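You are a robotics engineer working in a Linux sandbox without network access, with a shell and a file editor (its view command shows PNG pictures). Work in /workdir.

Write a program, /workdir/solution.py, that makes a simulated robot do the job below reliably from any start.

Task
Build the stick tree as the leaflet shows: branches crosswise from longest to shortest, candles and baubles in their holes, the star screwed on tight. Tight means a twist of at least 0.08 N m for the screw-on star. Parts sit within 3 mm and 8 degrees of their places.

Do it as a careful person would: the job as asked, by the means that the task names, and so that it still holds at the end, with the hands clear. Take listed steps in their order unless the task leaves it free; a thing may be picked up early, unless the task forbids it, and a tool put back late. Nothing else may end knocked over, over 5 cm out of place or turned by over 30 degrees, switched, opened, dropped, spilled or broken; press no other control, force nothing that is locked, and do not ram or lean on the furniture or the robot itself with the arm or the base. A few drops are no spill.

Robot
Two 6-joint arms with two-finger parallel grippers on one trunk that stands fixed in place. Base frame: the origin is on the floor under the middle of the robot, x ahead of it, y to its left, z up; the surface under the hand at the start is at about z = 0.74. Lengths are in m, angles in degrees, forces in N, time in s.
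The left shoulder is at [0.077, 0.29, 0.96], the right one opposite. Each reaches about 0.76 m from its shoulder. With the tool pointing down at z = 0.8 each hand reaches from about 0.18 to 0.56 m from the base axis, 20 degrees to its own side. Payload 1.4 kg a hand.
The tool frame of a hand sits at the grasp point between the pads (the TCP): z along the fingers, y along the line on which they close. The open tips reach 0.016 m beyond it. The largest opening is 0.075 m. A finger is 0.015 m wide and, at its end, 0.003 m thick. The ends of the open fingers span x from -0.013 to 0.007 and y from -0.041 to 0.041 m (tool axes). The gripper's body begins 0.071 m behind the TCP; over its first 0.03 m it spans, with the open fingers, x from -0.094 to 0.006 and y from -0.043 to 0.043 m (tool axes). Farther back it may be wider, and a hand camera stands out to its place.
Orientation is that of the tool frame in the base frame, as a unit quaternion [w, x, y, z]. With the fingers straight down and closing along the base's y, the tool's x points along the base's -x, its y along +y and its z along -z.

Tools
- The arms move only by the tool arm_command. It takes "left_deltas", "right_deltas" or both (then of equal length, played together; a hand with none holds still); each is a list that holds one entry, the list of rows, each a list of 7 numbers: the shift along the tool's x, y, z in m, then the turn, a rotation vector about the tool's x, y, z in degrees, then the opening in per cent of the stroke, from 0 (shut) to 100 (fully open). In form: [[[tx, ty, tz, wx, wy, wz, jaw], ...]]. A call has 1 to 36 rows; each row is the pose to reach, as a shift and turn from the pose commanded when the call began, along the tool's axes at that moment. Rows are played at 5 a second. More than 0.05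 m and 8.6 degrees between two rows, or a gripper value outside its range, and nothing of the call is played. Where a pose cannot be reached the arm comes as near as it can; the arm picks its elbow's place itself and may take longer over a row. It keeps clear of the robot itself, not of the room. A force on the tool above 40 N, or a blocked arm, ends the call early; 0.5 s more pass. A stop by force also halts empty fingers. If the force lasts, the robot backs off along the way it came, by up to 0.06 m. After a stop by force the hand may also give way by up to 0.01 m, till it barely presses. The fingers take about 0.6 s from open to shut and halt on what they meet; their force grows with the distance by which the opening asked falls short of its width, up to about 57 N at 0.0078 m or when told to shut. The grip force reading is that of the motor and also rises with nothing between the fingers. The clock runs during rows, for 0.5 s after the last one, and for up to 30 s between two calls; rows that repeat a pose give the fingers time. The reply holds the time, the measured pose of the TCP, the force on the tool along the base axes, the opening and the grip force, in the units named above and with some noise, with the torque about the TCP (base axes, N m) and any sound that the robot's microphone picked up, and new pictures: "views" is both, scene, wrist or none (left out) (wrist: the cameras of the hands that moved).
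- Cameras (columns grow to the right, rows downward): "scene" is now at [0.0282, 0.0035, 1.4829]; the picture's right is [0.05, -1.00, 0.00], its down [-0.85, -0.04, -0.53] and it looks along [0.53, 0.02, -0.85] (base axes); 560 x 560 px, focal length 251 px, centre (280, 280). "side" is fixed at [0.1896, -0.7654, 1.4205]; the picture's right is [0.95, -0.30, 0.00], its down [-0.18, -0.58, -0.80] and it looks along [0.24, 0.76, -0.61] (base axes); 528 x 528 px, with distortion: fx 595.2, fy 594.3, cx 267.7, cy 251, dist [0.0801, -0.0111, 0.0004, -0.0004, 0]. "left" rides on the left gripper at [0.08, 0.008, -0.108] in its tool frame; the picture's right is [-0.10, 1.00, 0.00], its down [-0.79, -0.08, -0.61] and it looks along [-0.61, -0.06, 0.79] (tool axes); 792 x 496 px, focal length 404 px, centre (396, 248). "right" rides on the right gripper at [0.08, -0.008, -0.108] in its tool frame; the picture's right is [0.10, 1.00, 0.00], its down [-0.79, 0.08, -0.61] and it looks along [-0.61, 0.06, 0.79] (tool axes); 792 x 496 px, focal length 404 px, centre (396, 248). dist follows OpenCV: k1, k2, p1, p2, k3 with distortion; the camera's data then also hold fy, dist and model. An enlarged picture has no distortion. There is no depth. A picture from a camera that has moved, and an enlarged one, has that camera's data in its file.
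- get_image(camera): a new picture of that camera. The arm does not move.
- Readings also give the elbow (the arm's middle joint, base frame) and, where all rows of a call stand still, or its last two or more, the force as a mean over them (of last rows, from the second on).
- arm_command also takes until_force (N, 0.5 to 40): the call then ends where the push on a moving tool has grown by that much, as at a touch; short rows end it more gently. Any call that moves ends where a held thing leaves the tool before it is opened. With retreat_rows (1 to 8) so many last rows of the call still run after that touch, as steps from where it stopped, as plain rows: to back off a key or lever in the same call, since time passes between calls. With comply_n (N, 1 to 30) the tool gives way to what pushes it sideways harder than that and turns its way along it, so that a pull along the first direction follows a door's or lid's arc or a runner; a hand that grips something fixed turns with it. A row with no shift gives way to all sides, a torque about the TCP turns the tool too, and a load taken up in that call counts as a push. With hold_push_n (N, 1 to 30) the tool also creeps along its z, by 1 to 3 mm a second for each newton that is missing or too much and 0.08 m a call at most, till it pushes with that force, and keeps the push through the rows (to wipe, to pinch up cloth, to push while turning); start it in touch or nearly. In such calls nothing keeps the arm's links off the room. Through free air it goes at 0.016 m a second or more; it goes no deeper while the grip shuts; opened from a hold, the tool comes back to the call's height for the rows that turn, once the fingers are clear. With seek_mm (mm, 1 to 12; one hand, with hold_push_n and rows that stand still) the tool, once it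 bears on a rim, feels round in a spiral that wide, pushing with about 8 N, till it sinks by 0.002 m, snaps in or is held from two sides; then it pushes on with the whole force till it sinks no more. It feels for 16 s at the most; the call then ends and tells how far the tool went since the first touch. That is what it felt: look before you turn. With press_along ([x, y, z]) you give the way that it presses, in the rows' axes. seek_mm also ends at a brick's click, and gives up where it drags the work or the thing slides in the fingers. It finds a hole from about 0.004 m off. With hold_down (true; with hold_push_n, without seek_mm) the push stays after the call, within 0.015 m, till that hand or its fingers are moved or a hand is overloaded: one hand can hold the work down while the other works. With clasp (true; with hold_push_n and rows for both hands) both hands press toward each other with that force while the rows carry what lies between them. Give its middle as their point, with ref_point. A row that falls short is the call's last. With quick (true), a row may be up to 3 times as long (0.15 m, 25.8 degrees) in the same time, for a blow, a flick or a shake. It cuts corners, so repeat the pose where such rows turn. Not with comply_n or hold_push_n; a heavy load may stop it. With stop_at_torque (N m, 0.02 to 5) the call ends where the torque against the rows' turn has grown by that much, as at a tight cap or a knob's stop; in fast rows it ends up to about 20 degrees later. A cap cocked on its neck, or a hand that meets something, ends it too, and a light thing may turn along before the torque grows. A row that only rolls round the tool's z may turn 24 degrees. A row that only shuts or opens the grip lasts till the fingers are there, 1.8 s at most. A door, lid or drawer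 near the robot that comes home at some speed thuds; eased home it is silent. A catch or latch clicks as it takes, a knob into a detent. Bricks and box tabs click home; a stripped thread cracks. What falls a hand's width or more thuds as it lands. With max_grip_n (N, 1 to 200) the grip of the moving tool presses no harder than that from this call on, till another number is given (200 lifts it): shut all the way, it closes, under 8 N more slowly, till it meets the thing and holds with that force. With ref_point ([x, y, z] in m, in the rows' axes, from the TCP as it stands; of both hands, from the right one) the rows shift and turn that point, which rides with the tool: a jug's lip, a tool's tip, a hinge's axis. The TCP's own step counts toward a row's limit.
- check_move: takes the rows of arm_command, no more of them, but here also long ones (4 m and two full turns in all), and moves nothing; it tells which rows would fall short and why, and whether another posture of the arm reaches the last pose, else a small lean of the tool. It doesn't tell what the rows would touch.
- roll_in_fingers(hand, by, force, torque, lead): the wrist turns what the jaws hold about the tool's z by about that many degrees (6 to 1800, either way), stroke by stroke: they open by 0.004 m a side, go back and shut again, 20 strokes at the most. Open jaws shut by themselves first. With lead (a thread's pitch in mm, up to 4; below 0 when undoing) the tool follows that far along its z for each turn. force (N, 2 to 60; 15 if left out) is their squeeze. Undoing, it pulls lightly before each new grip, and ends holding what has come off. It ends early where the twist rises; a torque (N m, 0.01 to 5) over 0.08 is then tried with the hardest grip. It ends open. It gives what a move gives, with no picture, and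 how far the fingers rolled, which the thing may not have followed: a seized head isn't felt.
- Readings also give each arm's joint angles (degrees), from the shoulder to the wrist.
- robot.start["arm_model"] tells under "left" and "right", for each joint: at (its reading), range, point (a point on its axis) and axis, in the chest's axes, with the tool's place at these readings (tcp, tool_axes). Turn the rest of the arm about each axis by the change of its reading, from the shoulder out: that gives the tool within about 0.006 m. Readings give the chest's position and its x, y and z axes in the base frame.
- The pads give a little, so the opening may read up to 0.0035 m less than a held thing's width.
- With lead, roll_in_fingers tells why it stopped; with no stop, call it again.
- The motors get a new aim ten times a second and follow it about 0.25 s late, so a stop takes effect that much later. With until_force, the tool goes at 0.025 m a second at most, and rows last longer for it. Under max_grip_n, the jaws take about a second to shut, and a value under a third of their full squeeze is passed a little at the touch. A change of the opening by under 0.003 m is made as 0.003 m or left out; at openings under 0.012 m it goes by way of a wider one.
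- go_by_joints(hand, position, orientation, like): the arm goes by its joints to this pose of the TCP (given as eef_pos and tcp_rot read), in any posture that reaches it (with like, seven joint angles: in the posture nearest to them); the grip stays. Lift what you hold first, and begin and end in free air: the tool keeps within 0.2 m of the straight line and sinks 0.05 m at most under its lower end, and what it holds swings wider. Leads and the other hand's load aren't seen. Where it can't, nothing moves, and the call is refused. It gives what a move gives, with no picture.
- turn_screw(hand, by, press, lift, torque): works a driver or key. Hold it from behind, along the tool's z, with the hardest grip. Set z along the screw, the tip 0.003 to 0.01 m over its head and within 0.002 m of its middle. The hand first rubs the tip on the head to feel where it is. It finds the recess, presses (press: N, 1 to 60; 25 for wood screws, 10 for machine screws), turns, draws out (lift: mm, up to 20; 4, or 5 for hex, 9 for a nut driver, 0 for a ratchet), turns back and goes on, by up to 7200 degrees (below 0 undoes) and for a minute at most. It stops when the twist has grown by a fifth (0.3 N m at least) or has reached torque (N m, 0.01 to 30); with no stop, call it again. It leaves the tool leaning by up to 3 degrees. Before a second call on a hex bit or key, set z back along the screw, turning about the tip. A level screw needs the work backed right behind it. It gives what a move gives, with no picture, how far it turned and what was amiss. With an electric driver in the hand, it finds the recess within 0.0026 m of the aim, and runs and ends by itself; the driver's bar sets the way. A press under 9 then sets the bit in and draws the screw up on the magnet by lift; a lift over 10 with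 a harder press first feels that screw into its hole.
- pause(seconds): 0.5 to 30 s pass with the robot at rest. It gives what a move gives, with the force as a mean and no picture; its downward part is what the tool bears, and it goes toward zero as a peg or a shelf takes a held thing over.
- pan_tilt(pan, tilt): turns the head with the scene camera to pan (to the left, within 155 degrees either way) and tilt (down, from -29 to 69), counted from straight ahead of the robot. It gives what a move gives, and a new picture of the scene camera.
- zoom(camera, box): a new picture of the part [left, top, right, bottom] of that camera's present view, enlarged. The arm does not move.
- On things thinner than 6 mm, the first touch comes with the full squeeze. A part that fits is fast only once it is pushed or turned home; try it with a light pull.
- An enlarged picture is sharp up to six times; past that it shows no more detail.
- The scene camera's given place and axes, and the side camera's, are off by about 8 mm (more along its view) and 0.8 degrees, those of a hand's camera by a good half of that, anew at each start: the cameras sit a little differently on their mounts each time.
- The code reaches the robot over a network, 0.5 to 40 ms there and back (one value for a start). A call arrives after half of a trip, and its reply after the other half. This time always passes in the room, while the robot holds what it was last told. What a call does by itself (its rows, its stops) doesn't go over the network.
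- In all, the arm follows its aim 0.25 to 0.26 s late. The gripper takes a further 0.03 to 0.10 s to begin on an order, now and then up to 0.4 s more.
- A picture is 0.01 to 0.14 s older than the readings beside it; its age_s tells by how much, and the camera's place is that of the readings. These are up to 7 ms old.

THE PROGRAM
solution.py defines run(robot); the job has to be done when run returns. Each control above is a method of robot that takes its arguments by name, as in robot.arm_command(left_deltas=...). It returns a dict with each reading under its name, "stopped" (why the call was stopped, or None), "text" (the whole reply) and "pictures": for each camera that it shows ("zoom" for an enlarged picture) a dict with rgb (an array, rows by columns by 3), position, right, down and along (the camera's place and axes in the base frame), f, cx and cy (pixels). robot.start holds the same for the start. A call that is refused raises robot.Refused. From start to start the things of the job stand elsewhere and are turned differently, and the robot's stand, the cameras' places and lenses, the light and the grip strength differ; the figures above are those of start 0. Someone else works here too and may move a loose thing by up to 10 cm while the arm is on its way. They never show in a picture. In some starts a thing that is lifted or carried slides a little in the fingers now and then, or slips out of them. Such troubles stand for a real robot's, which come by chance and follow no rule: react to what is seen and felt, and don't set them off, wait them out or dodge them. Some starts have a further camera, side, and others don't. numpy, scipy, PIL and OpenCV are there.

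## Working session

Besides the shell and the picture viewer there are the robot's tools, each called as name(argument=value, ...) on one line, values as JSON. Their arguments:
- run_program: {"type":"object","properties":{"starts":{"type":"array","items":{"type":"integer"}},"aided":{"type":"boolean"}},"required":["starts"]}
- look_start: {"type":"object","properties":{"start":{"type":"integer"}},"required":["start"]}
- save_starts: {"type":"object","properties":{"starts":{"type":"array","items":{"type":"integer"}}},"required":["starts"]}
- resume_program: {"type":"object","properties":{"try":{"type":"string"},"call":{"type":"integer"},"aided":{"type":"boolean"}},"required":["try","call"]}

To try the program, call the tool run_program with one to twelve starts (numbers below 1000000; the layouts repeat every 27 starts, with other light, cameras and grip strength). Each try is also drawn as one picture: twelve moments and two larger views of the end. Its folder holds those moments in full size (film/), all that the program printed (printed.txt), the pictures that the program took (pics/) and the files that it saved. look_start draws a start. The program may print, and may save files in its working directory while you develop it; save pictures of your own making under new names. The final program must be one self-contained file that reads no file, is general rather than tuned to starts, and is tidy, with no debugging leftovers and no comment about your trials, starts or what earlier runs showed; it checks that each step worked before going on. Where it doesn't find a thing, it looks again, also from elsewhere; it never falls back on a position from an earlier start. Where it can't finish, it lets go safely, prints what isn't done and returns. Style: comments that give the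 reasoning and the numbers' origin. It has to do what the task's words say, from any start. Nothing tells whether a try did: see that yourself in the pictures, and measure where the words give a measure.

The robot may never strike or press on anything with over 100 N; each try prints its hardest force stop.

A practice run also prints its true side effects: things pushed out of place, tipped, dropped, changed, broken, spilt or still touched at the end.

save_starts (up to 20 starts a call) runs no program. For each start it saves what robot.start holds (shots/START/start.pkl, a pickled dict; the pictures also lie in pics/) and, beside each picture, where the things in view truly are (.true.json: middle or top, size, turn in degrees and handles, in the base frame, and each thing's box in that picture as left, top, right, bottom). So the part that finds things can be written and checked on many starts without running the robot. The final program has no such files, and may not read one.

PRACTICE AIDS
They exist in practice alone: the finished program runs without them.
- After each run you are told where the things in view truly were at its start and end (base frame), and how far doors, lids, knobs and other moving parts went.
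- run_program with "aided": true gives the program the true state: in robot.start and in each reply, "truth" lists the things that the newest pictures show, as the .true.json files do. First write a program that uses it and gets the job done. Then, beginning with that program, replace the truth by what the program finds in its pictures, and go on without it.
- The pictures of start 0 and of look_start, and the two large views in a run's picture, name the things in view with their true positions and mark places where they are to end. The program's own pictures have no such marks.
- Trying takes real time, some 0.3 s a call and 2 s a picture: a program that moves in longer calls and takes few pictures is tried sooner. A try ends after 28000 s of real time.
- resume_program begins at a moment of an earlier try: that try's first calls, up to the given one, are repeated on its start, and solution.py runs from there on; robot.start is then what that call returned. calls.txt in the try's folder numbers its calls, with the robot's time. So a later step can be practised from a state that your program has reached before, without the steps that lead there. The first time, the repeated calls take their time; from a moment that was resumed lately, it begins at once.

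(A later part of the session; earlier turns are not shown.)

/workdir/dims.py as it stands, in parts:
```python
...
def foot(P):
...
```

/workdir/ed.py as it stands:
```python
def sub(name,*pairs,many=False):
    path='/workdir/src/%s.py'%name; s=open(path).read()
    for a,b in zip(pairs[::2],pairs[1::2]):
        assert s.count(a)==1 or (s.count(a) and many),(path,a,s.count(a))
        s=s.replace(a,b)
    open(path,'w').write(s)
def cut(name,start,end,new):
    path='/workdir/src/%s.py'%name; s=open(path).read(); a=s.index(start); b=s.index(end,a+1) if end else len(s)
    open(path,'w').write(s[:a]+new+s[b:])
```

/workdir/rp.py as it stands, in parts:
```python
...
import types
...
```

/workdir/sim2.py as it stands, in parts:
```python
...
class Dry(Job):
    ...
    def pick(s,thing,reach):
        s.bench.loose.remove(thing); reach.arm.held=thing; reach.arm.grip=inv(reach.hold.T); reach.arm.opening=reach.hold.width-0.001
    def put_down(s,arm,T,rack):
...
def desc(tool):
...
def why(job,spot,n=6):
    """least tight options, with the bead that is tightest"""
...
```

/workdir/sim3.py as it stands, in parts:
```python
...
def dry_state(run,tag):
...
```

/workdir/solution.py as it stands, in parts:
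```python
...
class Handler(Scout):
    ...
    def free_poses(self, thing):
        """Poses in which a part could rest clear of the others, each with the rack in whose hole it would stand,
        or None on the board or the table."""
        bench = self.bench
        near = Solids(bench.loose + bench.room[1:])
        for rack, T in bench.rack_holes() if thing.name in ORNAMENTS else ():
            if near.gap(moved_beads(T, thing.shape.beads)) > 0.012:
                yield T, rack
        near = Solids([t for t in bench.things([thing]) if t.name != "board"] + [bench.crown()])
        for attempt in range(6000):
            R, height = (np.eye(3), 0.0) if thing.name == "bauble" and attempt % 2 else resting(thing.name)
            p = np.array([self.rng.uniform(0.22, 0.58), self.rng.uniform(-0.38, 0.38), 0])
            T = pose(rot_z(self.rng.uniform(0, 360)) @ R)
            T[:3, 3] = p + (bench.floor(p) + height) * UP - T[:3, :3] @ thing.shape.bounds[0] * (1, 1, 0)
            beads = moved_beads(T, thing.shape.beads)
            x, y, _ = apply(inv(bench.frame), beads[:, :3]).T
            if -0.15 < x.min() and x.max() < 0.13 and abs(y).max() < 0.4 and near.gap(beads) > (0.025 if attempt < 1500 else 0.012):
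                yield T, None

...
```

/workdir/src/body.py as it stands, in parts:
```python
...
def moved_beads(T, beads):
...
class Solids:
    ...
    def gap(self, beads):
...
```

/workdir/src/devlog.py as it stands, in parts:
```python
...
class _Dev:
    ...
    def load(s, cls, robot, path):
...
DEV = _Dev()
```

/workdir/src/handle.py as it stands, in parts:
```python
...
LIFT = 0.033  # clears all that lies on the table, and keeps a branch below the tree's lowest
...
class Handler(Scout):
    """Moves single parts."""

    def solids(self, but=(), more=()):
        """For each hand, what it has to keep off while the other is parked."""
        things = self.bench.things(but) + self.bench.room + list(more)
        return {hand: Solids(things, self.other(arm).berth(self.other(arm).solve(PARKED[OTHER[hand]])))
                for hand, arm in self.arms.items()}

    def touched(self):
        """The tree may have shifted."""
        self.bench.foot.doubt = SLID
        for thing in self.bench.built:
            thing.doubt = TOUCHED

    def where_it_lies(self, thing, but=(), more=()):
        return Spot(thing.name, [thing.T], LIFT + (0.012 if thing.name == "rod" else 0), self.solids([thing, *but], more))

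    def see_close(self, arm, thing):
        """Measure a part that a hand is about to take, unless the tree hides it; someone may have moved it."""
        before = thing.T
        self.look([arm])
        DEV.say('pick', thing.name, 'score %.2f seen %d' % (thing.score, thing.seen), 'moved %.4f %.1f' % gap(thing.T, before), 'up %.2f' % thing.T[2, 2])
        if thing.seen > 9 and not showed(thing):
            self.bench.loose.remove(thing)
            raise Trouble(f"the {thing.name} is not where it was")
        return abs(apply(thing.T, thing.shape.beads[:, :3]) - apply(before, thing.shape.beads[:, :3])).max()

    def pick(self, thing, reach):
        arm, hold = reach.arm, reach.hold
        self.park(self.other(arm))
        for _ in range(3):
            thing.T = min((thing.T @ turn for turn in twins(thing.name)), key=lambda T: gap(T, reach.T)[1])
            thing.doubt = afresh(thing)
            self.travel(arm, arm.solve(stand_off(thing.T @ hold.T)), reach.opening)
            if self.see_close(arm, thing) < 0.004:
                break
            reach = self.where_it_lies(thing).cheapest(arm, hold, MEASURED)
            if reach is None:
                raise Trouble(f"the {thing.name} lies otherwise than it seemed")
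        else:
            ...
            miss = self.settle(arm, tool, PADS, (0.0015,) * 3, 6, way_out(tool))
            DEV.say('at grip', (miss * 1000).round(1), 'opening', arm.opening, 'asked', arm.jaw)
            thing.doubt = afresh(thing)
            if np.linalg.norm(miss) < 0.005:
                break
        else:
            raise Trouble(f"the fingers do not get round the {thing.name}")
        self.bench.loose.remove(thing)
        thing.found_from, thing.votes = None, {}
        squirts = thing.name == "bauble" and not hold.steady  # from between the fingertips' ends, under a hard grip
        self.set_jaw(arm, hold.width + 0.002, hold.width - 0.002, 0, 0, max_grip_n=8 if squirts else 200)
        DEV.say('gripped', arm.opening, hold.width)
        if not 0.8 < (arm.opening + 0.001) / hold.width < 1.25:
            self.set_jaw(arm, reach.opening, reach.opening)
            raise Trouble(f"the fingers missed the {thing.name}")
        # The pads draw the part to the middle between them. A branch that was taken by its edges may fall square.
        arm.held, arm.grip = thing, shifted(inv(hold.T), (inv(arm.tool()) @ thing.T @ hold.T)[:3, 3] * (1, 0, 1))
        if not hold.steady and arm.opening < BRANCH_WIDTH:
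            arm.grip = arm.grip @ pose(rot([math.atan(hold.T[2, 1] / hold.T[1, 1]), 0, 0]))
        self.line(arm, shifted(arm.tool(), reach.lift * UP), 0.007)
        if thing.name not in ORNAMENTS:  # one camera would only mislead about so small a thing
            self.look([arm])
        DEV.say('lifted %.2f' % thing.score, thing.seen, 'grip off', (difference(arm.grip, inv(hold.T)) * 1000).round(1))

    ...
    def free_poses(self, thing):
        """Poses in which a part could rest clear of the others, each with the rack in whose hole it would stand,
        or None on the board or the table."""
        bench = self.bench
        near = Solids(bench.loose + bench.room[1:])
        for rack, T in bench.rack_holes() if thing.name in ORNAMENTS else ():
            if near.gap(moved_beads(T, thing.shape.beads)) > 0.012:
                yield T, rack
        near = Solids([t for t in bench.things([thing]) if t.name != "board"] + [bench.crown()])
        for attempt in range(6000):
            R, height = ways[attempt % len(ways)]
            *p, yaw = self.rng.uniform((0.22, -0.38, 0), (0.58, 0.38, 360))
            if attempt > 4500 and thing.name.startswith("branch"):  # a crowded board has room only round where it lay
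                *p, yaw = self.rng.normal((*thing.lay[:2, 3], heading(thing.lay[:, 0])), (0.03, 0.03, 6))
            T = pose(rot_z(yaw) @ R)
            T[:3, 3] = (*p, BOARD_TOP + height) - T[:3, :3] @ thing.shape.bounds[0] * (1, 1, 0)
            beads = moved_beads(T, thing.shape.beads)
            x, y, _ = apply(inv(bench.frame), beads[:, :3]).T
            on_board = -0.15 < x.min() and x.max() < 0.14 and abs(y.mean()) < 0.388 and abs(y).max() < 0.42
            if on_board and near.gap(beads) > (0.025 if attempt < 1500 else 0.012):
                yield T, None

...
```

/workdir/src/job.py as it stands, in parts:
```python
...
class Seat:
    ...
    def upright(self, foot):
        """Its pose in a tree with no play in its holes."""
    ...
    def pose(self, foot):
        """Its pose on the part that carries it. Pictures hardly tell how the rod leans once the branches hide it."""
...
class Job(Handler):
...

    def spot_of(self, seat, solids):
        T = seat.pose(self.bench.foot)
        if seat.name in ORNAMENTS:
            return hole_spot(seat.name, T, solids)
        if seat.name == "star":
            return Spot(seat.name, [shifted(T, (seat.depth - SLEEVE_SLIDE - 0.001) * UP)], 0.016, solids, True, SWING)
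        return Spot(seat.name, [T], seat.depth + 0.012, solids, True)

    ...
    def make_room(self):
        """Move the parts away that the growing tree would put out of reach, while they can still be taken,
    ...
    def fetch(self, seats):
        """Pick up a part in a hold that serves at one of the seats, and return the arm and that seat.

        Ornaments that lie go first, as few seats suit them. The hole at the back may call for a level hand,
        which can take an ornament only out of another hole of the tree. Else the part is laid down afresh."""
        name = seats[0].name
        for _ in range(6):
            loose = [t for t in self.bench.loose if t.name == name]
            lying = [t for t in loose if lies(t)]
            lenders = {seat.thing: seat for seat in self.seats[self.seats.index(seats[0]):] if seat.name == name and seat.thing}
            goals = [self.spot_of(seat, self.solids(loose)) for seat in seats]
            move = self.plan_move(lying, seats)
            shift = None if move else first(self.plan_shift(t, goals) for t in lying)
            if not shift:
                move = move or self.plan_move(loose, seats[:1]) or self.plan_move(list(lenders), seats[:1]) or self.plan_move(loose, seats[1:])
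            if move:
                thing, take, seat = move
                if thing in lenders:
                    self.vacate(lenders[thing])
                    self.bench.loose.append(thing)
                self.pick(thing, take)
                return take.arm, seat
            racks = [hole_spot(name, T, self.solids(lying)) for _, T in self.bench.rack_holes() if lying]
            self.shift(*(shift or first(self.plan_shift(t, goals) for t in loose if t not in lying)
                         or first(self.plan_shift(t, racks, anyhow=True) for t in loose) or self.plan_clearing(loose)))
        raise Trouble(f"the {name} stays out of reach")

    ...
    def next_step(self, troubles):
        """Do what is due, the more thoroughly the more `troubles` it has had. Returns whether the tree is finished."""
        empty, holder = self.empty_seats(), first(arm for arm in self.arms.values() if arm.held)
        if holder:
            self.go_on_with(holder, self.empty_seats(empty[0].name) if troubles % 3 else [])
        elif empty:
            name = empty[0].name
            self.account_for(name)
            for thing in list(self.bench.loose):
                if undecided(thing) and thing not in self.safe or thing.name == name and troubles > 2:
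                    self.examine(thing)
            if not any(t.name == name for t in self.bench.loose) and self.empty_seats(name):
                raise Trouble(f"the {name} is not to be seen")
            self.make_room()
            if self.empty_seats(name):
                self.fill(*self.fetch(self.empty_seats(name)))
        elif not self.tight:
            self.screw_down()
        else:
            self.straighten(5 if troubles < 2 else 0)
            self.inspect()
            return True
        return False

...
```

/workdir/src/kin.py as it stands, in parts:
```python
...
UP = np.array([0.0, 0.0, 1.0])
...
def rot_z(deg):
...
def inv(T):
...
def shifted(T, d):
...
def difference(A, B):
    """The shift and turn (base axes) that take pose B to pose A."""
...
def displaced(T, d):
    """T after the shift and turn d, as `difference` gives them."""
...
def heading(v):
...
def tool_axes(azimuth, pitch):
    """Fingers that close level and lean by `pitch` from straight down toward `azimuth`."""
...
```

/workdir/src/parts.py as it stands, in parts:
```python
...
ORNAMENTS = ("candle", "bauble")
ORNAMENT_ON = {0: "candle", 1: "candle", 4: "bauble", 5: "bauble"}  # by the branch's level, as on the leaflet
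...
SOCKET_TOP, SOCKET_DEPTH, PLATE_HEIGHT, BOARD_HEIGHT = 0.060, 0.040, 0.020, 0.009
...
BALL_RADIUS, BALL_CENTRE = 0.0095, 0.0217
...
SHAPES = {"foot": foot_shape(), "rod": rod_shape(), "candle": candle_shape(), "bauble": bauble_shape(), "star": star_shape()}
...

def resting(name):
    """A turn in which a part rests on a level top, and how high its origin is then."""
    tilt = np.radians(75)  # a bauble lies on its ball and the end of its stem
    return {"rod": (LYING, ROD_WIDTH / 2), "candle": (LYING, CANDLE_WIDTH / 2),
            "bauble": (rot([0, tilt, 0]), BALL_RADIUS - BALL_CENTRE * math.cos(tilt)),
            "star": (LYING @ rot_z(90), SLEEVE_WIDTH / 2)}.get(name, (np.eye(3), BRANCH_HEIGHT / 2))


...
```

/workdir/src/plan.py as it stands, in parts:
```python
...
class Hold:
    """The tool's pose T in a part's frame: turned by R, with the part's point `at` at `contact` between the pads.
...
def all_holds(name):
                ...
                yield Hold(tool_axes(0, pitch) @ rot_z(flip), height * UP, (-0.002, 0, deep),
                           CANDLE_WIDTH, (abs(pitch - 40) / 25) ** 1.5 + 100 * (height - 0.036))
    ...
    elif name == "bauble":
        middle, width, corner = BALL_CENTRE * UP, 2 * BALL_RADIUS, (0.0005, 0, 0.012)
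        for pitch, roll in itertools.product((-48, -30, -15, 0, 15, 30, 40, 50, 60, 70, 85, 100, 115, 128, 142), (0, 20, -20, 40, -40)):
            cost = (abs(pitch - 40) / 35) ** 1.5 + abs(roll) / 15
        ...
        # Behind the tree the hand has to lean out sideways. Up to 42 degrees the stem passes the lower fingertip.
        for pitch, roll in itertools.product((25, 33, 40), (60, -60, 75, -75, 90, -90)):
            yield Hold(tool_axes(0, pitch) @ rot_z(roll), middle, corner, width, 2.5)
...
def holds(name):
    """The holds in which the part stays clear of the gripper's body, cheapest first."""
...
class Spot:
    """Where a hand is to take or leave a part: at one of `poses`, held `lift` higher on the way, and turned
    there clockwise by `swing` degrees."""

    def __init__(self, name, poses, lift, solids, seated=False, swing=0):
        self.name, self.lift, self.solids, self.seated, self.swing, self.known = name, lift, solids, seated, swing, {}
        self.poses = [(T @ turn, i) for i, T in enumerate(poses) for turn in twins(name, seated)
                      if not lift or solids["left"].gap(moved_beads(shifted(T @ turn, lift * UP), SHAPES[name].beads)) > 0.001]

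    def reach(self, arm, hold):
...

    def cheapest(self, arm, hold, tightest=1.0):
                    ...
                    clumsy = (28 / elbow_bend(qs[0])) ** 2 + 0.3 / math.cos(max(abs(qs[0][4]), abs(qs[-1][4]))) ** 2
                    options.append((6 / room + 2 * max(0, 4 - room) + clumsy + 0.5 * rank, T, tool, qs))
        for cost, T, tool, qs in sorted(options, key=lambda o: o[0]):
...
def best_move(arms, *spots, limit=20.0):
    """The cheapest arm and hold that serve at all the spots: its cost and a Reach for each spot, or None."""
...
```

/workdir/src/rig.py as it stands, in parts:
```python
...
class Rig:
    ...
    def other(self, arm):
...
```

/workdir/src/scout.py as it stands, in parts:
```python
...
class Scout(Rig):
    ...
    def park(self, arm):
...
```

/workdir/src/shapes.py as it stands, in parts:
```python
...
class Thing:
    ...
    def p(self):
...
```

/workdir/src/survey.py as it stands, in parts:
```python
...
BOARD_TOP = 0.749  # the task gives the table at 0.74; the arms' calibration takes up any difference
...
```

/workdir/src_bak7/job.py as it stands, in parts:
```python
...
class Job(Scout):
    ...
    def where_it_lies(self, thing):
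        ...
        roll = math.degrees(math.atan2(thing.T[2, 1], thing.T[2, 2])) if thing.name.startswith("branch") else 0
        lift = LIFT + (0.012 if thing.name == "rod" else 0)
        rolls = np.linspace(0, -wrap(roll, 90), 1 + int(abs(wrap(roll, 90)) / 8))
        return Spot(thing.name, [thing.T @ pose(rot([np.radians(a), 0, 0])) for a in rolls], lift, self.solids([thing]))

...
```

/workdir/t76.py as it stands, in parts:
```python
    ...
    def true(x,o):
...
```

```bash
cd /workdir && python - <<'E'
from ed import *
sub('handle','''        for attempt in range(6000):
''','''        ways, lay = [resting(thing.name)], thing.T if thing in bench.loose else self.taken_from
        if thing.name == "bauble":  # it also stands, and topples from a little over the level
            ways += [(np.eye(3), 0.0)] + (thing.T[2, 2] < -0.5) * [resting("bauble", 105)]
        for attempt in range(6000):
''','(*thing.lay[:2, 3], heading(thing.lay[:, 0]))','(*lay[:2, 3], heading(lay[:, 0]))','x.max() < 0.14','x.max() < 0.13',
'''        thing.found_from, thing.votes = None, {}
        squirts''','''        thing.found_from, thing.votes, self.taken_from = None, {}, thing.T
        squirts''')
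sub('parts','''def resting(name):
    """A turn in which a part rests on a level top, and how high its origin is then."""
    tilt = np.radians(75)  # a bauble lies on its ball and the end of its stem
''','''def resting(name, tilt=75):
    """A turn in which a part rests on a level top, and how high its origin is then. At a tilt of 75 degrees
    a bauble lies on its ball and the end of its stem."""
    tilt = np.radians(tilt)
''')
E
sed -i 's/s.bench.loose.remove(thing); reach.arm.held=thing;/s.taken_from=thing.T; s.bench.loose.remove(thing); reach.arm.held=thing;/' sim2.py
export OMP_NUM_THREADS=1; (timeout 560 python t153.py 24 0 158 > tmp/o1.txt &  (python sim3.py n1 040_start121 040_start148; timeout 400 python t153.py 12 0 178) > tmp/o2.txt; wait); cat tmp/o1.txt tmp/o2.txt
```

```text
040_start121 ok mv:b1 5:6 21 s
040_start148 ok mv:b1 5:6 23 sTraceback (most recent call last):
  File "/workdir/t153.py", line 18, in <module>
    try: job.fill(*job.fetch(job.empty_seats('bauble'))); out.append(str(sum('mv' in n for n in job.notes)))
                   ~~~~~~~~~^^^^^^^^^^^^^^^^^^^^^^^^^^^
  File "job.py", line 133, in fetch
  File "handle.py", line 13, in first
    def state(run,tag):
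               ^^^^^^^^
  File "job.py", line 133, in <genexpr>
  File "handle.py", line 245, in plan_shift
  File "handle.py", line 201, in free_poses
TypeError: can't multiply sequence by non-int of type 'numpy.bool'
Traceback (most recent call last):
  File "/workdir/t153.py", line 18, in <module>
    try: job.fill(*job.fetch(job.empty_seats('bauble'))); out.append(str(sum('mv' in n for n in job.notes)))
                   ~~~~~~~~~^^^^^^^^^^^^^^^^^^^^^^^^^^^
  File "job.py", line 133, in fetch
  File "handle.py", line 13, in first
    def state(run,tag):
               ^^^^^^^^
  File "job.py", line 133, in <genexpr>
  File "handle.py", line 245, in plan_shift
  File "handle.py", line 201, in free_poses
TypeError: can't multiply sequence by non-int of type 'numpy.bool'
```

```bash
cd /workdir && python - <<'E'
from ed import *
sub('handle','''        if thing.name == "bauble":  # it also stands, and topples from a little over the level
            ways += [(np.eye(3), 0.0)] + (thing.T[2, 2] < -0.5) * [resting("bauble", 105)]
''','''        if thing.name == "bauble":  # it also stands; one that stood on its head may get no farther than about level
            ways += [(np.eye(3), 0.0)] + ([resting("bauble", 105)] if lay[2, 2] < -0.5 else [])
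''')
E
export OMP_NUM_THREADS=1; (timeout 560 python t153.py 24 0 158 > tmp/o1.txt &  (timeout 500 python t153.py 16 0 178) > tmp/o2.txt; wait); cat tmp/o1.txt tmp/o2.txt
```

```text
  fail 4 there is no way to take the bauble [0.548 0.034 0.769] [0.16  0.012 0.02 ] []
  fail 20 there is no way to take the bauble [ 0.292 -0.017  0.778] [-0.097 -0.039  0.029] []
158 1111X111111111111111X111 289 s
  fail 0 there is no way to take the bauble [ 0.448 -0.265  0.78 ] [ 0.042 -0.203  0.031] []
  fail 1 there is no way to take the bauble [ 0.576 -0.127  0.78 ] [ 0.123 -0.08   0.031] []
  fail 4 there is no way to take the bauble [0.556 0.033 0.771] [0.167 0.011 0.022] []
  fail 6 there is no way to take the bauble [0.341 0.326 0.771] [-0.053  0.429  0.022] []
  fail 10 there is no way to take the bauble [0.313 0.015 0.78 ] [-0.142  0.012  0.031] []
  fail 14 there is no way to take the bauble [ 0.519 -0.225  0.78 ] [ 0.124 -0.122  0.031] []
178 XX11X1X222X111X2 255 s
```

```bash
cd /workdir && python - <<'E'
from ed import *
sub('plan','115, 128, 142), (0, 20','115, 128, 142, 155), (0, 20')
E
cat > t154.py <<'E'
from sim3 import *
DEV.out=io.StringIO()
for run in sys.argv[1:]:
    try: job=dry_state(run,'n13')
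    except Exception as e: continue
    goal=job.spot_of(job.seats[13],job.solids([t for t in job.bench.loose if t.name=='bauble'])); R=[]
    for h in holds('bauble'):
        for a in job.arms.values():
            r=goal.reach(a,h)
            if r: R.append((h.cost+r.cost,a.hand[0],desc(r.T@h.T).replace('ytilt','t').replace(' ','')))
    R.sort(); print(run[:3],run[9:],job.bench.foot.p[:2].round(3),len(R),' '.join('%.0f%s:%s'%r for r in R[:3]),flush=True)
E
export OMP_NUM_THREADS=1; (python t154.py $(cd runs; ls -d 040_* 032_*) > tmp/o1.txt & python t154.py $(cd runs; ls -d 030_* 031_*) > tmp/o2.txt; wait); cat tmp/o1.txt tmp/o2.txt | tr -d '[]' | sort -k3 -n | awk '$5<30'; python - <<'E'
import json
from collections import Counter
c=Counter()
for s in range(27):
    for cam in ('scene','left','right','side'):
        try: d=json.load(open(f'/workdir/shots/{s}/pics/000_{cam}.true.json'))
        except: continue
        r=[t for t in d['things'] if 'rod' in t['name']]
        if r: c[round(r[0]['centre'][0]-.125,2),round(r[0]['centre'][1]-.075,2)]+=1; break
print(sorted(c.items()))
E
```

```text
032 104 0.365 0.054 14 5l:az-18p33t-32 5r:az17p33t32 5l:az-17p25t-24
032 87  0.377 -0.092 7 9r:az0p33t33 10l:az15p40t-40 10r:az-0p40t40
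031 75  0.384 -0.088 9 6r:az19p40t38 9r:az1p25t24 9r:az-16p25t25
032 92  0.385 -0.048 8 6r:az2p41t41 8r:az22p41t39 8r:az20p34t32
032 88  0.387 -0.067 11 7r:az21p40t39 7r:az19p33t32 7l:az-18p40t-38
030 35  0.388 -0.061 14 5r:az17p33t32 6r:az-1p40t40 6r:az19p40t39
040 121 0.388 0.022 14 6r:az19p33t32 6r:az1p40t40 6r:az21p40t39
031 67 0.39  0.006 14 5r:az18p33t32 6r:az1p40t40 6r:az20p40t39
032 86 0.392 0.059 12 6r:az0p40t40 6l:az-18p33t-31 6l:az-19p40t-38
030 40  0.395 -0.007 13 6r:az1p41t41 6l:az0p39t-39 6r:az18p34t32
040 129  0.395 -0.105 6 6r:az1p40t40 9r:az0p25t25 9r:az1p33t33
031 59 0.399 0.049 14 6l:az-17p33t-31 6r:az1p40t40 6l:az-19p40t-38
040 119  0.4   -0.063 11 6r:az0p40t40 6r:az19p40t39 6r:az18p33t32
040 128 0.4   0.043 14 5l:az-19p33t-32 6l:az-1p40t-40 6r:az-1p40t40
030 33  0.402 -0.084 2 10r:az-1p25t24 12r:az-15p33t33
030 48  0.403 -0.102 0 
030 34  0.404 -0.06  0 
032 101 0.405 0.052 17 5l:az-16p33t-31 5l:az-15p25t-24 5l:az1p40t-40
040 148 0.41  0.001 7 9r:az0p33t33 10r:az0p40t40 10l:az0p40t-40
030 43 0.431 0.049 0 
032 80  0.434 -0.053 10 5r:az-19p-34t34 5r:az-19p-41t41 5r:az-1p34t33
030 41  0.436 -0.005 14 9r:az19p39t34 9r:az-15p32t31 9l:az-23p40t-35
030 42 0.437 0.042 11 6r:az-15p40t40 6r:az4p40t39 7l:az-1p40t-40
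031 39  0.437 -0.004 14 9l:az13p34t-33 9r:az-12p32t31 9l:az11p34t-29
040 147 0.44  0.011 12 9r:az-13p34t33 9l:az11p32t-30 9r:az-16p34t34
031 70 0.442 0.045 0 
040 132 0.446 0.053 15 6r:az4p40t39 8l:az-22p40t-34 9l:az12p33t-31
030 54  0.447 -0.001 16 7l:az-22p40t-35 7r:az20p39t34 9l:az11p32t-29
040 151 0.448 0.055 10 9l:az16p33t-33 9l:az-2p33t-31 9l:az15p40t-40
030 57 0.449 0.058 9 9l:az14p33t-33 9l:az-3p33t-31 9l:az14p40t-40
031 55  0.45  -0.004 3 11r:az-14p40t40 11l:az15p40t-40 11r:az-15p33t33
030 53  0.451 -0.055 12 6l:az-4p39t-37 9r:az-12p34t33 9l:az12p33t-31
030 49 0.452 0.059 10 9l:az14p33t-33 9l:az-3p33t-31 9l:az14p40t-40
031 58 0.453 0.05  11 9r:az-13p33t32 9l:az11p33t-32 9l:az14p33t-33
040 125  0.453 -0.048 8 6l:az-4p40t-39 9r:az-15p33t33 9l:az13p33t-32
031 63  0.455 -0.054 7 6l:az-4p40t-39 9r:az-15p33t33 9l:az13p33t-32
040 120 0.455 0.003 17 8r:az22p41t35 9l:az10p32t-27 9l:az-22p39t-33
032 82  0.461 -0.004 9 9l:az15p33t-33 9l:az15p40t-40 9r:az-15p40t40
031 78 0.466 0.048 12 9l:az10p33t-32 9l:az13p33t-33 9l:az11p25t-24
040 124 0.472 0.067 0 
031 73 0.484 0.01  0 
040 130 0.484 0.043 6 10r:az-13p33t32 10r:az-16p40t40 10l:az14p40t-40
031 45  0.514 -0.061 2 10r:az-12p39t38 10r:az-14p32t31
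[((0.35, 0.05), 1), ((0.4, -0.1), 2), ((0.4, -0.05), 3), ((0.4, 0.0), 1), ((0.4, 0.05), 3), ((0.45, -0.05), 3), ((0.45, 0.0), 4), ((0.45, 0.05), 7), ((0.5, -0.05), 2), ((0.5, 0.0), 1)]
```

```bash
cd /workdir && cat > t155.py <<'E'
from sim3 import *
DEV.out=io.StringIO()
for run in sys.argv[1:]:
    job=dry_state(run,'n13'); S=job.seats
    goal=job.spot_of(S[13],job.solids([t for t in job.bench.loose if t.name=='bauble']))
    print(run,len(goal.poses),'twists',[round(heading((inv(s.upright(job.bench.foot))@s.thing.T)[:,0]),1) for s in S[6:9]],'b7,b8 in b6',[((inv(S[6].thing.T)@s.thing.T)[:3,3]*1000).round(1) for s in S[7:9]], (S[6].thing.T[:3,2]*1000).round())
    T=S[13].pose(job.bench.foot)
    print('   own gap',[round(1000*goal.solids['left'].gap(moved_beads(shifted(T,h*UP),SHAPES['bauble'].beads)),1) for h in (0.021,0.025)])
    why(job,goal,3)
E
export OMP_NUM_THREADS=1; python t155.py 030_start48 030_start34 030_start43 031_start70 040_start124 031_start73 040_start121 040_start147| cut -c1-210
```

```text
030_start48 0 twists [-0.9, -0.8, 0.8] b7,b8 in b6 [array([ 1.7,  0.1, 20.8]), array([ 7. , -0.3, 40. ])] [-47.   7. 999.]
   own gap [-1.5, -1.5]
030_start34 0 twists [1.2, 1.6, 0.7] b7,b8 in b6 [array([-1.4,  1.3, 20.3]), array([ 4.4,  0. , 39.7])] [  -7.   -1. 1000.]
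   own gap [0.3, 0.3]
030_start43 0 twists [-0.6, -10.5, -0.6] b7,b8 in b6 [array([-0.6, -6.3, 20.6]), array([ 6.5,  0.9, 38.7])] [   4.  -19. 1000.]
   own gap [-2.1, -1.8]
031_start70 0 twists [-0.4, 0.2, -0.6] b7,b8 in b6 [array([-0.2,  0.9, 19.7]), array([ 4.1, -0.2, 40.1])] [ -10.    9. 1000.]
   own gap [0.6, 0.6]
040_start124 0 twists [-0.2, -0.5, -0.1] b7,b8 in b6 [array([-0.6,  1.2, 19.9]), array([ 4.4, -0.6, 39.7])] [ -13.   10. 1000.]
   own gap [0.3, 0.3]
031_start73 48 twists [0.5, 0.6, 0.6] b7,b8 in b6 [array([-0.1,  0.6, 19.8]), array([ 2.8, -0.2, 39.3])] [  -5.   -6. 1000.]
   own gap [1.8, 2.0]
   left az  10 p 40 ytilt-38 room 23 hc 2.5 rank 1 [-8.  0. 31.] g/need 0.49 at0 gap 0.0007 [  3. -14. -10.] [0.529 0.01  0.97 ] [-21.  48.  41. -40. -23.  43.]
   right az -10 p 40 ytilt 39 room 23 hc 2.5 rank 1 [-8. -0. 31.] g/need 0.49 at0 gap 0.0007 [  3.  14. -10.] [0.529 0.009 0.97 ] [ 21.  48.  41. -40.  24. -44.]
   left az  10 p 40 ytilt-38 room 24 hc 2.5 rank 0 [-8.  0. 31.] g/need -0.05 at0 gap -0.0001 [  1. -16. -19.] [0.528 0.014 0.975] [-21.  48.  40. -41. -23.  43.]
040_start121 48 twists [0.0, 0.8, 0.1] b7,b8 in b6 [array([-2.6, -0.7, 20.5]), array([ 0.9,  0.1, 40.4])] [  -4.   -4. 1000.]
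   own gap [3.7, 3.7]
   left az   1 p 40 ytilt-40 room 20 hc 2.5 rank 1 [-8.  0. 31.] g/need 3.05 at0 gap 0.0046 [-7. 12. 14.] [0.447 0.032 0.936] [-20.  39.  31. -24. -37.  26.]
   right az   1 p 40 ytilt 40 room 24 hc 2.5 rank 1 [-8. -0. 31.] g/need 3.05 at0 gap 0.0046 [ -7. -12.  14.] [0.447 0.016 0.936] [ 19.  40.  31. -24.  38. -24.]
   left az  16 p 40 ytilt-40 room 39 hc 2.5 rank 1 [-8.  0. 31.] g/need 3.02 at2 gap 0.0038 [ 4. 12.  3.] [0.432 0.037 0.962] [-21.  26.   9. -43. -31.  43.]
040_start147 48 twists [0.2, 1.2, 1.5] b7,b8 in b6 [array([-0.2, -0.2, 20.1]), array([ 0.3,  0.4, 40.2])] [  -8.  -25. 1000.]
   own gap [4.4, 4.4]
   right az -16 p 34 ytilt 34 room 19 hc 2.5 rank 1 [-7. -0. 32.] g/need 3.33 at2 gap 0.0042 [  4. -12.   3.] [ 0.484 -0.002  0.964] [ 23.  49.  45. -26.  27. -43.]
   left az  13 p 39 ytilt-39 room 30 hc 2.5 rank 1 [-8.  0. 31.] g/need 3.05 at0 gap 0.0046 [-7. 12. 14.] [0.497 0.022 0.936] [-21.  44.  35. -35. -30.  43.]
   right az -16 p 41 ytilt 41 room 33 hc 2.5 rank 1 [-8. -0. 31.] g/need 3.05 at0 gap 0.0046 [ -7. -12.  14.] [0.497 0.003 0.936] [ 21.  43.  31. -39.  32. -44.]
```

```bash
cd /workdir && python - <<'E'
from ed import *
cut('job','''    def touched(self):''','''    def spot_of(''','''    def touched(self):
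        super().touched()
        self.keep_together()

    def keep_together(self):
        """What pictures tell of the half hidden parts is kept within the play of their holes. The socket keeps the
        rod square. Ornaments go with their branches, and the two short branches on top with the last that has any."""
        foot, last = self.bench.foot, self.seats[1 + max(ORNAMENT_ON)]
        for seat in self.seats[:-1]:
            if seat.thing and seat.name in ORNAMENTS:
                seat.thing.T = seat.pose(foot)
            elif seat.thing:
                T = seat.upright(foot)
                aside = 0.001 + 0.02 * max(0, T[2, 3] - BOARD_TOP - SOCKET_TOP)
                if seat.on and seat.depth < last.depth:
                    T, aside = shifted(T, (last.thing.p - foot.p) * (1, 1, 0)), 0.0012
                most = np.array([aside, aside, 0.0005, *np.radians((1.5, 1.5, 10 if seat.on else 0))])
                seat.thing.T = displaced(T, np.clip(difference(seat.thing.T, T), -most, most))

''')
sub('job','''            self.make_room()
''','''            self.keep_together()
            self.make_room()
''','''        for _ in range(6):
            loose = [t for t in self.bench.loose if t.name == name]
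''','''        for _ in range(6):
            self.keep_together()
            loose = [t for t in self.bench.loose if t.name == name]
''')
sub('job','''            self.keep_together()
            self.make_room()
''','''            self.make_room()
''')
E
cat > t154.py <<'E'
from sim3 import *
DEV.out=io.StringIO()
for run in sys.argv[1:]:
    try: job=dry_state(run,'n13')
    except Exception as e: continue
    job.keep_together(); L=[t for t in job.bench.loose if t.name=='bauble']
    goal=job.spot_of(job.seats[13],job.solids(L)); R=[]
    for h in holds('bauble'):
        for a in job.arms.values():
            r=goal.reach(a,h)
            if r: R.append((h.cost+r.cost,a.hand[0],desc(r.T@h.T).replace('ytilt','t').replace(' ','')))
    M=[best_move(job.arms.values(),goal,job.where_it_lies(t)) for t in L]
    R.sort(); print(run[:3],run[9:],job.bench.foot.p[:2].round(3),len(R),' '.join('%.0f%s:%s'%r for r in R[:2]),'moves',[m and round(m[0]) for m in M],flush=True)
E
export OMP_NUM_THREADS=1; (python t154.py $(cd runs; ls -d 040_* 032_*) > tmp/o1.txt & python t154.py $(cd runs; ls -d 030_* 031_*) > tmp/o2.txt; wait); cat tmp/o1.txt tmp/o2.txt | tr -d '[]' | sort -k3 -n | awk '$5<9 || /None/'
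```

```text
032 104 0.365 0.054 14 5l:az-18p33t-32 5r:az17p33t32 moves 6, 6, None, None
031 75  0.384 -0.088 11 6r:az19p40t38 9r:az1p25t24 moves 7, 8, 10, None
040 121 0.388 0.022 14 6r:az19p33t32 6r:az1p40t40 moves 6, 6, None, None
032 86 0.392 0.059 13 6r:az0p40t40 6l:az-18p33t-31 moves 7, 7, 7, None
040 129  0.395 -0.105 10 6r:az1p40t40 6r:az18p33t31 moves 9, 10, 7, None
031 59 0.399 0.049 14 6l:az-17p33t-31 6r:az1p40t40 moves 7, 7, 7, None
030 48  0.403 -0.102 9 6r:az0p40t40 6r:az18p33t31 moves 7, 10, 8, None
030 43 0.431 0.049 9 9l:az14p32t-32 9l:az-4p32t-31 moves 11, 10, 10, None
032 80  0.434 -0.053 10 5r:az-1p34t33 5r:az-19p-41t41 moves 6, 7, None, None
030 41  0.436 -0.005 14 9r:az19p39t34 9r:az-15p32t31 moves 10, None, 10, 10
031 39  0.437 -0.004 14 9l:az13p34t-33 9r:az-12p32t31 moves 10, 10, None, None
040 147 0.44  0.011 12 9r:az-13p34t33 9l:az11p32t-30 moves 10, 10, None, None
030 54  0.447 -0.001 16 7l:az-22p40t-35 7r:az20p39t34 moves None, 8, 8, 9
040 151 0.448 0.055 10 9l:az16p33t-33 9l:az-2p33t-31 moves 11, 10, 10, None
031 55  0.45  -0.004 9 9r:az-12p33t32 9l:az15p40t-40 moves 10, 10, None, 11
030 53  0.451 -0.055 11 6l:az-4p39t-37 9r:az-12p34t33 moves 10, 7, None, None
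030 49 0.452 0.059 10 9l:az14p33t-33 9l:az-3p33t-31 moves 10, None, 11, None
040 125  0.453 -0.048 8 6l:az-4p40t-39 9r:az-15p33t33 moves 10, 11, 7, 7
031 63  0.455 -0.054 8 6l:az-4p40t-39 9r:az-15p33t33 moves None, 14, None, 7
040 120 0.455 0.003 17 8r:az22p41t35 9l:az10p32t-27 moves 9, 10, None, None
032 82  0.461 -0.004 9 9l:az15p33t-33 9l:az15p40t-40 moves 10, 10, None, 10
031 73 0.484 0.01  2 10l:az10p40t-38 10r:az-10p40t39 moves 11, 11, None, None
040 130 0.484 0.043 7 6r:az4p40t39 9l:az14p33t-33 moves 8, 10, None, None
031 45  0.514 -0.061 2 10r:az-12p39t38 10r:az-14p32t31 moves 17, None, 11, None
```

```bash
cd /workdir && cat > t156.py <<'E'
from sim3 import *
DEV.out=io.StringIO()
run=sys.argv[1]
middle, width, corner = BALL_CENTRE * UP, 2 * BALL_RADIUS, (0.0005, 0, 0.012)
extra=[Hold(tool_axes(az, pitch) @ rot_z(s*roll), middle, corner, width, 2.5) for az in (0,7.5) for pitch in (33,37,41,45) for roll in (52,60,67,75,82,90,97) for s in (1,-1) if math.sin(math.radians(pitch))*math.sin(math.radians(roll))<math.sin(math.radians(41.5))]
for seed in range(8):
    rng=np.random.default_rng(seed); job=dry_state(run,'n13'); S=job.seats; foot=job.bench.foot
    lean=rng.uniform(-0.003,0.003,2)
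    for s in S[5:9]:
        s.thing.T=displaced(s.upright(foot),np.r_[lean+rng.normal(0,0.002,2)*(s is not S[6]),rng.normal(0,0.0005),np.radians(rng.normal(0,(.8,.8,1.5)))])
    job.keep_together(); L=[t for t in job.bench.loose if t.name=='bauble']
    goal=job.spot_of(S[13],job.solids(L)); out=[]
    for H in holds('bauble'),extra:
        R=sorted((h.cost+r.cost,a.hand[0],desc(r.T@h.T).replace('ytilt','t').replace(' ','')) for h in H for a in job.arms.values() if (r:=goal.reach(a,h)))
        out+=[len(R),' '.join('%.1f%s:%s'%r for r in R[:2])]
    print(run,'b8 %.1f'%(1000*(S[8].thing.p-S[6].thing.p)[0]),*out,flush=True)
E
export OMP_NUM_THREADS=1; (python t156.py 031_start45 > tmp/o1.txt & python t156.py 031_start73 > tmp/o2.txt; wait); cat tmp/o1.txt tmp/o2.txt
```

```text
031_start45 b8 -0.3 3 9.5r:az-12p34t32 9.8r:az-10p41t39 18 9.4r:az-11p38t36 9.5r:az-12p34t32
031_start45 b8 0.0 2 9.7r:az-11p41t39 10.0r:az-12p34t32 17 9.5r:az-12p38t36 9.8r:az-10p42t40
031_start45 b8 1.1 3 9.9r:az-13p33t32 10.2r:az-12p40t38 12 9.5r:az-13p37t35 9.7r:az-13p41t40
031_start45 b8 0.0 4 9.6r:az-13p33t32 9.6r:az-12p40t38 21 7.5r:az-5p41t40 9.3r:az-12p33t30
031_start45 b8 -1.3 2 9.6r:az-11p41t40 10.8r:az-12p34t33 28 9.4r:az-9p38t35 9.6r:az-10p42t41
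031_start45 b8 -1.3 3 9.6r:az-8p40t38 9.8r:az-8p33t27 24 9.4r:az-7p37t33 9.5r:az-8p33t29
031_start45 b8 -1.3 3 9.9r:az-10p40t38 10.3l:az30p41t-41 28 9.6l:az17p38t-35 9.6l:az18p42t-40
031_start45 b8 -1.3 3 9.3r:az-12p33t28 9.5r:az-12p40t39 35 7.3r:az14p45t41 9.2r:az-11p37t34
031_start73 b8 -0.3 2 9.9r:az-10p41t39 9.9l:az9p41t-39 17 9.6r:az-11p38t36 9.8r:az-20p38t37
031_start73 b8 0.0 3 9.8r:az-11p41t39 9.9l:az10p40t-38 23 9.8r:az-12p38t36 9.9r:az-11p42t40
031_start73 b8 1.2 2 10.3r:az-12p40t38 10.4l:az9p40t-39 11 9.7r:az-13p37t35 9.9r:az-13p41t40
031_start73 b8 0.0 3 9.7r:az-12p40t38 9.9l:az9p40t-39 25 9.6r:az-21p37t36 9.7r:az-13p37t35
031_start73 b8 -1.2 4 9.7r:az-11p41t40 9.8l:az11p39t-37 42 7.5l:az-8p44t-39 9.5l:az18p40t-38
031_start73 b8 -1.2 6 9.5l:az12p41t-40 9.8l:az12p34t-29 37 7.9l:az-15p46t-41 9.3l:az11p38t-35
031_start73 b8 -1.2 5 9.4l:az10p34t-29 9.6l:az10p41t-39 40 6.0l:az3p42t-40 7.0l:az-7p42t-38
031_start73 b8 -1.2 4 9.6r:az-13p40t39 9.7r:az-12p33t28 45 8.2r:az14p45t41 9.3r:az-11p37t34
```

```bash
cd /workdir && python - <<'E'
from ed import *
sub('plan','itertools.product((25, 33, 40), (60,','itertools.product((25, 33, 37, 40), (60,')
E
for r in runs/029_* runs/03[0-2]_* runs/040_*; do [ -f $r/dev.txt ] && echo $(basename $r) $(grep -E "fetch candle" $r/dev.txt | awk '{printf "%s:%s ",$4,$7}'); done | awk '$2 !~ /^9/ || NF>5 || substr($2,3)+0>9' | cut -c1-170
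cat > t157.py <<'E'
from sim3 import *
DEV.out=io.StringIO()
for run in sys.argv[1:]:
    try: job=dry_state(run,'n9')
    except Exception as e: continue
    job.keep_together(); L=[t for t in job.bench.loose if t.name=='candle']
    goal=job.spot_of(job.seats[9],job.solids(L)); R=[]
    for h in holds('candle'):
        for a in job.arms.values():
            r=goal.reach(a,h)
            if r: R.append((h.cost+r.cost,a.hand[0],desc(r.T@h.T).replace('ytilt','t').replace(' ','')))
    M=[best_move(job.arms.values(),goal,job.where_it_lies(t)) for t in L]
    R.sort(); print(run[:3],run[9:],job.bench.foot.p[:2].round(3),len(R),' '.join('%.0f%s:%s'%r for r in R[:2]),'moves',[m and round(m[0]) for m in M],flush=True)
E
export OMP_NUM_THREADS=1; (python t157.py $(cd runs; ls -d 040_* 032_*) > tmp/o1.txt & python t157.py $(cd runs; ls -d 030_* 031_*) > tmp/o2.txt; wait); cat tmp/o1.txt tmp/o2.txt | tr -d '[]' | sort -k3 -n | awk '$5<12 || /None/'
```

```text
029_start31 10:2.0 9:6.7 11:5.5 12:2.6
029_start46 10:2.4 9:10.9 10:2.9 11:3.2 12:6.3
029_start52 10:2.3 9:11.5 10:2.9 11:2.9 12:8.1
031_start73 9:9.7 10:2.9 11:3.3 12:2.9
031_start79
032_start79 10:2.3 9:11.2 10:3.0 10:3.1 11:2.6 12:8.8
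032_start80 9:6.1 10:2.9 10:13.0 10:2.9 12:5.6
032_start82 9:7.3 10:2.8 10:2.8 11:2.3 12:2.7
032_start87 9:5.0 10:3.3 11:3.0 11:3.0 12:3.7
032_start91 9:5.6 10:3.3 10:3.3 11:3.9 12:2.7
032_start92 9:5.5 10:3.2 11:2.9 12:3.9 12:3.9
032_start99 10:2.5 9:11.8 10:2.9 10:13.2 10:15.2 10:13.7 10:3.0 11:2.5 12:8.2 12:12.9
031 73 0.492 0.01  11 10l:az-90p79t-0 10r:az90p81t0 moves None, 14, 14, None
032 99  0.499 -0.049 7 10l:az-90p82t-0 10l:az-90p82t-0 moves None, None, None, None
032 79  0.503 -0.05  5 14r:az-90p-71t0 14l:az-95p88t0 moves None, None, None, None
031 45  0.514 -0.061 12 8r:az79p55t-0 8l:az-91p81t-0 moves 8, 8, None, None
```

```bash
cd /workdir && for r in 029_start46 029_start52 032_start79 032_start99; do grep -A40 "fetch candle 9" runs/$r/dev.txt | grep -E "fetch candle 9|pick|at grip|gripped|carried|TROUBLE|left candle" | head -8 | cut -c1-120; done
```

```text
[489] fetch candle 9 left cost 10.9 play 0.008 0.0006 hold [-12.   0.  47.] [ 0.94  0.   -0.34]
[492] pick candle score 0.94 seen 46 moved 0.0059 1.5 up 1.00
[494] pick candle score 0.91 seen 45 moved 0.0014 0.9 up 1.00
[496] pick candle score 0.85 seen 48 moved 0.0006 0.3 up 1.00
[498] at grip [-0.1 -0.7 -0.2] opening 0.0294 asked 0.028999999999999998
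[499] gripped 0.0111 0.013
[506] carried candle score 0.92 slid 0.0003 1.7 cost 6.1 play 0.0006 hands 2
[522] left candle 0.87 88 [ 0.   0.7  0.2 19.9 -8.2 -4.1] foot [ 0.2 -0.1  0.2  0.1 -0.2 21.8]
[463] fetch candle 9 left cost 11.5 play 0.008 0.0006 hold [-12.   0.  45.] [ 0.98  0.   -0.17]
[466] pick candle score 0.95 seen 44 moved 0.0006 7.5 up 1.00
[468] pick candle score 0.93 seen 44 moved 0.0003 1.5 up 1.00
[472] at grip [-0.9  1.   1. ] opening 0.0286 asked 0.028999999999999998
[473] gripped 0.0117 0.013
[480] carried candle score 0.91 slid 0.0028 1.3 cost 6.5 play 0.0006 hands 2
[500] left candle 0.87 73 [  0.    0.2   0.1 -11.1   5.3  -1.9] foot [ 0.3 -0.6  0.  -0.1 -0.2  4.3]
[503] pick candle score 0.93 seen 43 moved 0.0003 0.6 up 1.00
[400] fetch candle 9 left cost 11.2 play 0.008 0.0006 hold [-12.   0.  45.] [ 0.98  0.   -0.17]
[403] pick candle score 0.94 seen 45 moved 0.0030 1.5 up 1.00
[405] pick candle score 0.93 seen 47 moved 0.0003 1.5 up 1.00
[408] at grip [-0.8 -0.2  0.4] opening 0.0295 asked 0.028999999999999998
[409] gripped 0.0115 0.013
[414] carried candle score 0.95 slid 0.0039 0.3 cost 6.6 play 0.0006 hands 2
[432] left candle 0.86 74 [ -1.3   1.   -0.  -10.2   2.7  11.7] foot [-0.2  1.2  0.  -0.1 -0.1  9.1]
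[435] pick candle score 0.90 seen 44 moved 0.0005 0.8 up 1.00
[366] fetch candle 9 left cost 11.8 play 0.008 0.0006 hold [-12.   0.  36.] [ 0.98  0.   -0.17]
[369] pick candle score 0.94 seen 48 moved 0.0025 1.5 up 1.00
[371] pick candle score 0.86 seen 49 moved 0.0007 0.4 up 1.00
[373] at grip [-0.5 -0.2  0.3] opening 0.0288 asked 0.028999999999999998
[374] gripped 0.0115 0.013
[380] carried candle score 0.92 slid 0.0038 1.1 cost 7.3 play 0.0006 hands 2
[395] left candle 0.92 83 [ 0.8  0.2  0.1  2.   2.6 20.1] foot [ 0.3  1.4  0.  -0.2 -0.2 -0.8]
[398] pick candle score 0.91 seen 40 moved 0.0004 1.0 up 1.00
```

```bash
cd /workdir && sed -n '/^class Rig/,/def other/p' src/rig.py && python - <<'E'
from ed import *
sub('plan','''    there clockwise by `swing` degrees."""

    def __init__(self, name, poses, lift, solids, seated=False, swing=0):
        self.name, self.lift, self.solids, self.seated, self.swing, self.known = name, lift, solids, seated, swing, {}
''','''    there clockwise by `swing` degrees. The tool shuns the poses at which it has had `mishaps`."""

    def __init__(self, name, poses, lift, solids, seated=False, swing=0, mishaps=()):
        self.name, self.lift, self.solids, self.seated, self.swing = name, lift, solids, seated, swing
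        self.mishaps, self.known = mishaps, {}
''','''                    options.append((6 / room + 2 * max(0, 4 - room) + clumsy + 0.5 * rank, T, tool, qs))''',
'''                    failed = sum(far < 0.012 and turn < 25 for far, turn in (gap(tool, mishap) for mishap in self.mishaps))
                    options.append((6 / room + 2 * max(0, 4 - room) + clumsy + 0.5 * rank + min(5, failed ** 2), T, tool, qs))''')
sub('handle','''    """Moves single parts."""
''','''    """Moves single parts."""

    def __init__(self, robot):
        super().__init__(robot)
        self.taken_from, self.mishaps = None, []  # the last part's pose, and the tool's wherever it failed to take one
''','''        return Spot(thing.name, [thing.T], LIFT + (0.012 if thing.name == "rod" else 0), self.solids([thing, *but], more))''',
'''        lift = LIFT + (0.012 if thing.name == "rod" else 0)
        return Spot(thing.name, [thing.T], lift, self.solids([thing, *but], more), mishaps=self.mishaps)''',
'''        arm, hold = reach.arm, reach.hold
        self.park(self.other(arm))
''','''        arm, hold = reach.arm, reach.hold
        self.park(self.other(arm))
        self.mishaps.append(reach.T @ hold.T)  # until it has worked
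''','''        # The pads draw the part''','''        self.mishaps.pop()
        # The pads draw the part''')
E
sed -n '/def save/,$p' src/devlog.py
```

```text
class Rig:
    """The robot, with what is known of its arms and of the table."""

    def __init__(self, robot):
        self.robot = robot
        self.arms = {hand: Arm(hand, robot.start) for hand in HANDS}
        self.rng = np.random.default_rng(1)
        self.bench = self.head = self.head_lens = self.views = None

    def other(self, arm):
    def save(s, job, tag):
        def th(t): return None if t is None else (t.name, t.T, t.doubt, {k: v for k, v in t.__dict__.items() if k not in ('shape', 'carrier')})
        A = {h: {k: (th(v) if k == 'held' else v) for k, v in a.__dict__.items()} for h, a in job.arms.items()}
        st = dict(arms=A, frame=job.bench.frame, card=job.bench.room[2].T, foot=th(job.bench.foot), loose=[th(t) for t in job.bench.loose], built=[th(t) for t in job.bench.built], head=th(job.head), lens=job.head_lens, extra=dict(tight=job.tight), seats=[None if x.thing is None else job.bench.built.index(x.thing) for x in job.seats])
        _pk.dump(st, open('state_%s_%d.pkl' % (tag, s.log.n + s.base), 'wb')); s.say('saved', tag, s.log.n + s.base)
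    base = 0
    def load(s, cls, robot, path):
        st = _pk.load(open(path, 'rb')); job = cls.__new__(cls); job.robot = robot; job.rng = np.random.default_rng(2); s.base = int(path.split('_')[-1][:-4])
        def th(x):
            if x is None: return None
            t = Thing(SHAPES.get(x[0]), x[1]); t.__dict__.update(x[3]); t.votes = t.votes if isinstance(t.votes, dict) else {}; return t
        job.arms = {}
        for h, d in st['arms'].items():
            a = Arm.__new__(Arm); a.__dict__.update(d); a.held = th(d['held']); job.arms[h] = a
            if len(a.model) == 30:
                m = MODEL_MEAN * 0; m[:18] = a.model[:18]; m[FRAME] = a.model[18:24]; m[MOUNT] = a.model[24:]; a.model = m; a.doubt = MODEL_DOUBT * 0.003; a.adopt()
        job.bench = Bench(st['frame']); job.bench.room.append(leaflet_card(st.get('card', st['frame'] @ pose(None, (0.2, 0.2, -0.009))))); job.bench.foot = th(st['foot']); job.bench.loose = [th(t) for t in st['loose']]; job.bench.built = [th(t) for t in st['built']]
        job.bench.room[1].T = blend(*(a.base for a in job.arms.values()), 0.5)
        job.head = th(st['head']); job.head_lens = st['lens']; job.seats = leaflet(); job.safe = {}; job.tight = st["extra"].get("tight", False)
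        for x, i in zip(job.seats, st.get('seats', range(len(job.bench.built)))): x.thing = None if i is None else job.bench.built[i]
        return job
DEV = _Dev()
```

```bash
cd /workdir && sed -i 's/job.safe = {};/job.safe = {}; job.mishaps = []; job.taken_from = job.bench.frame;/' src/devlog.py; export OMP_NUM_THREADS=1; python endm.py 040
```

```text
(no output)
```

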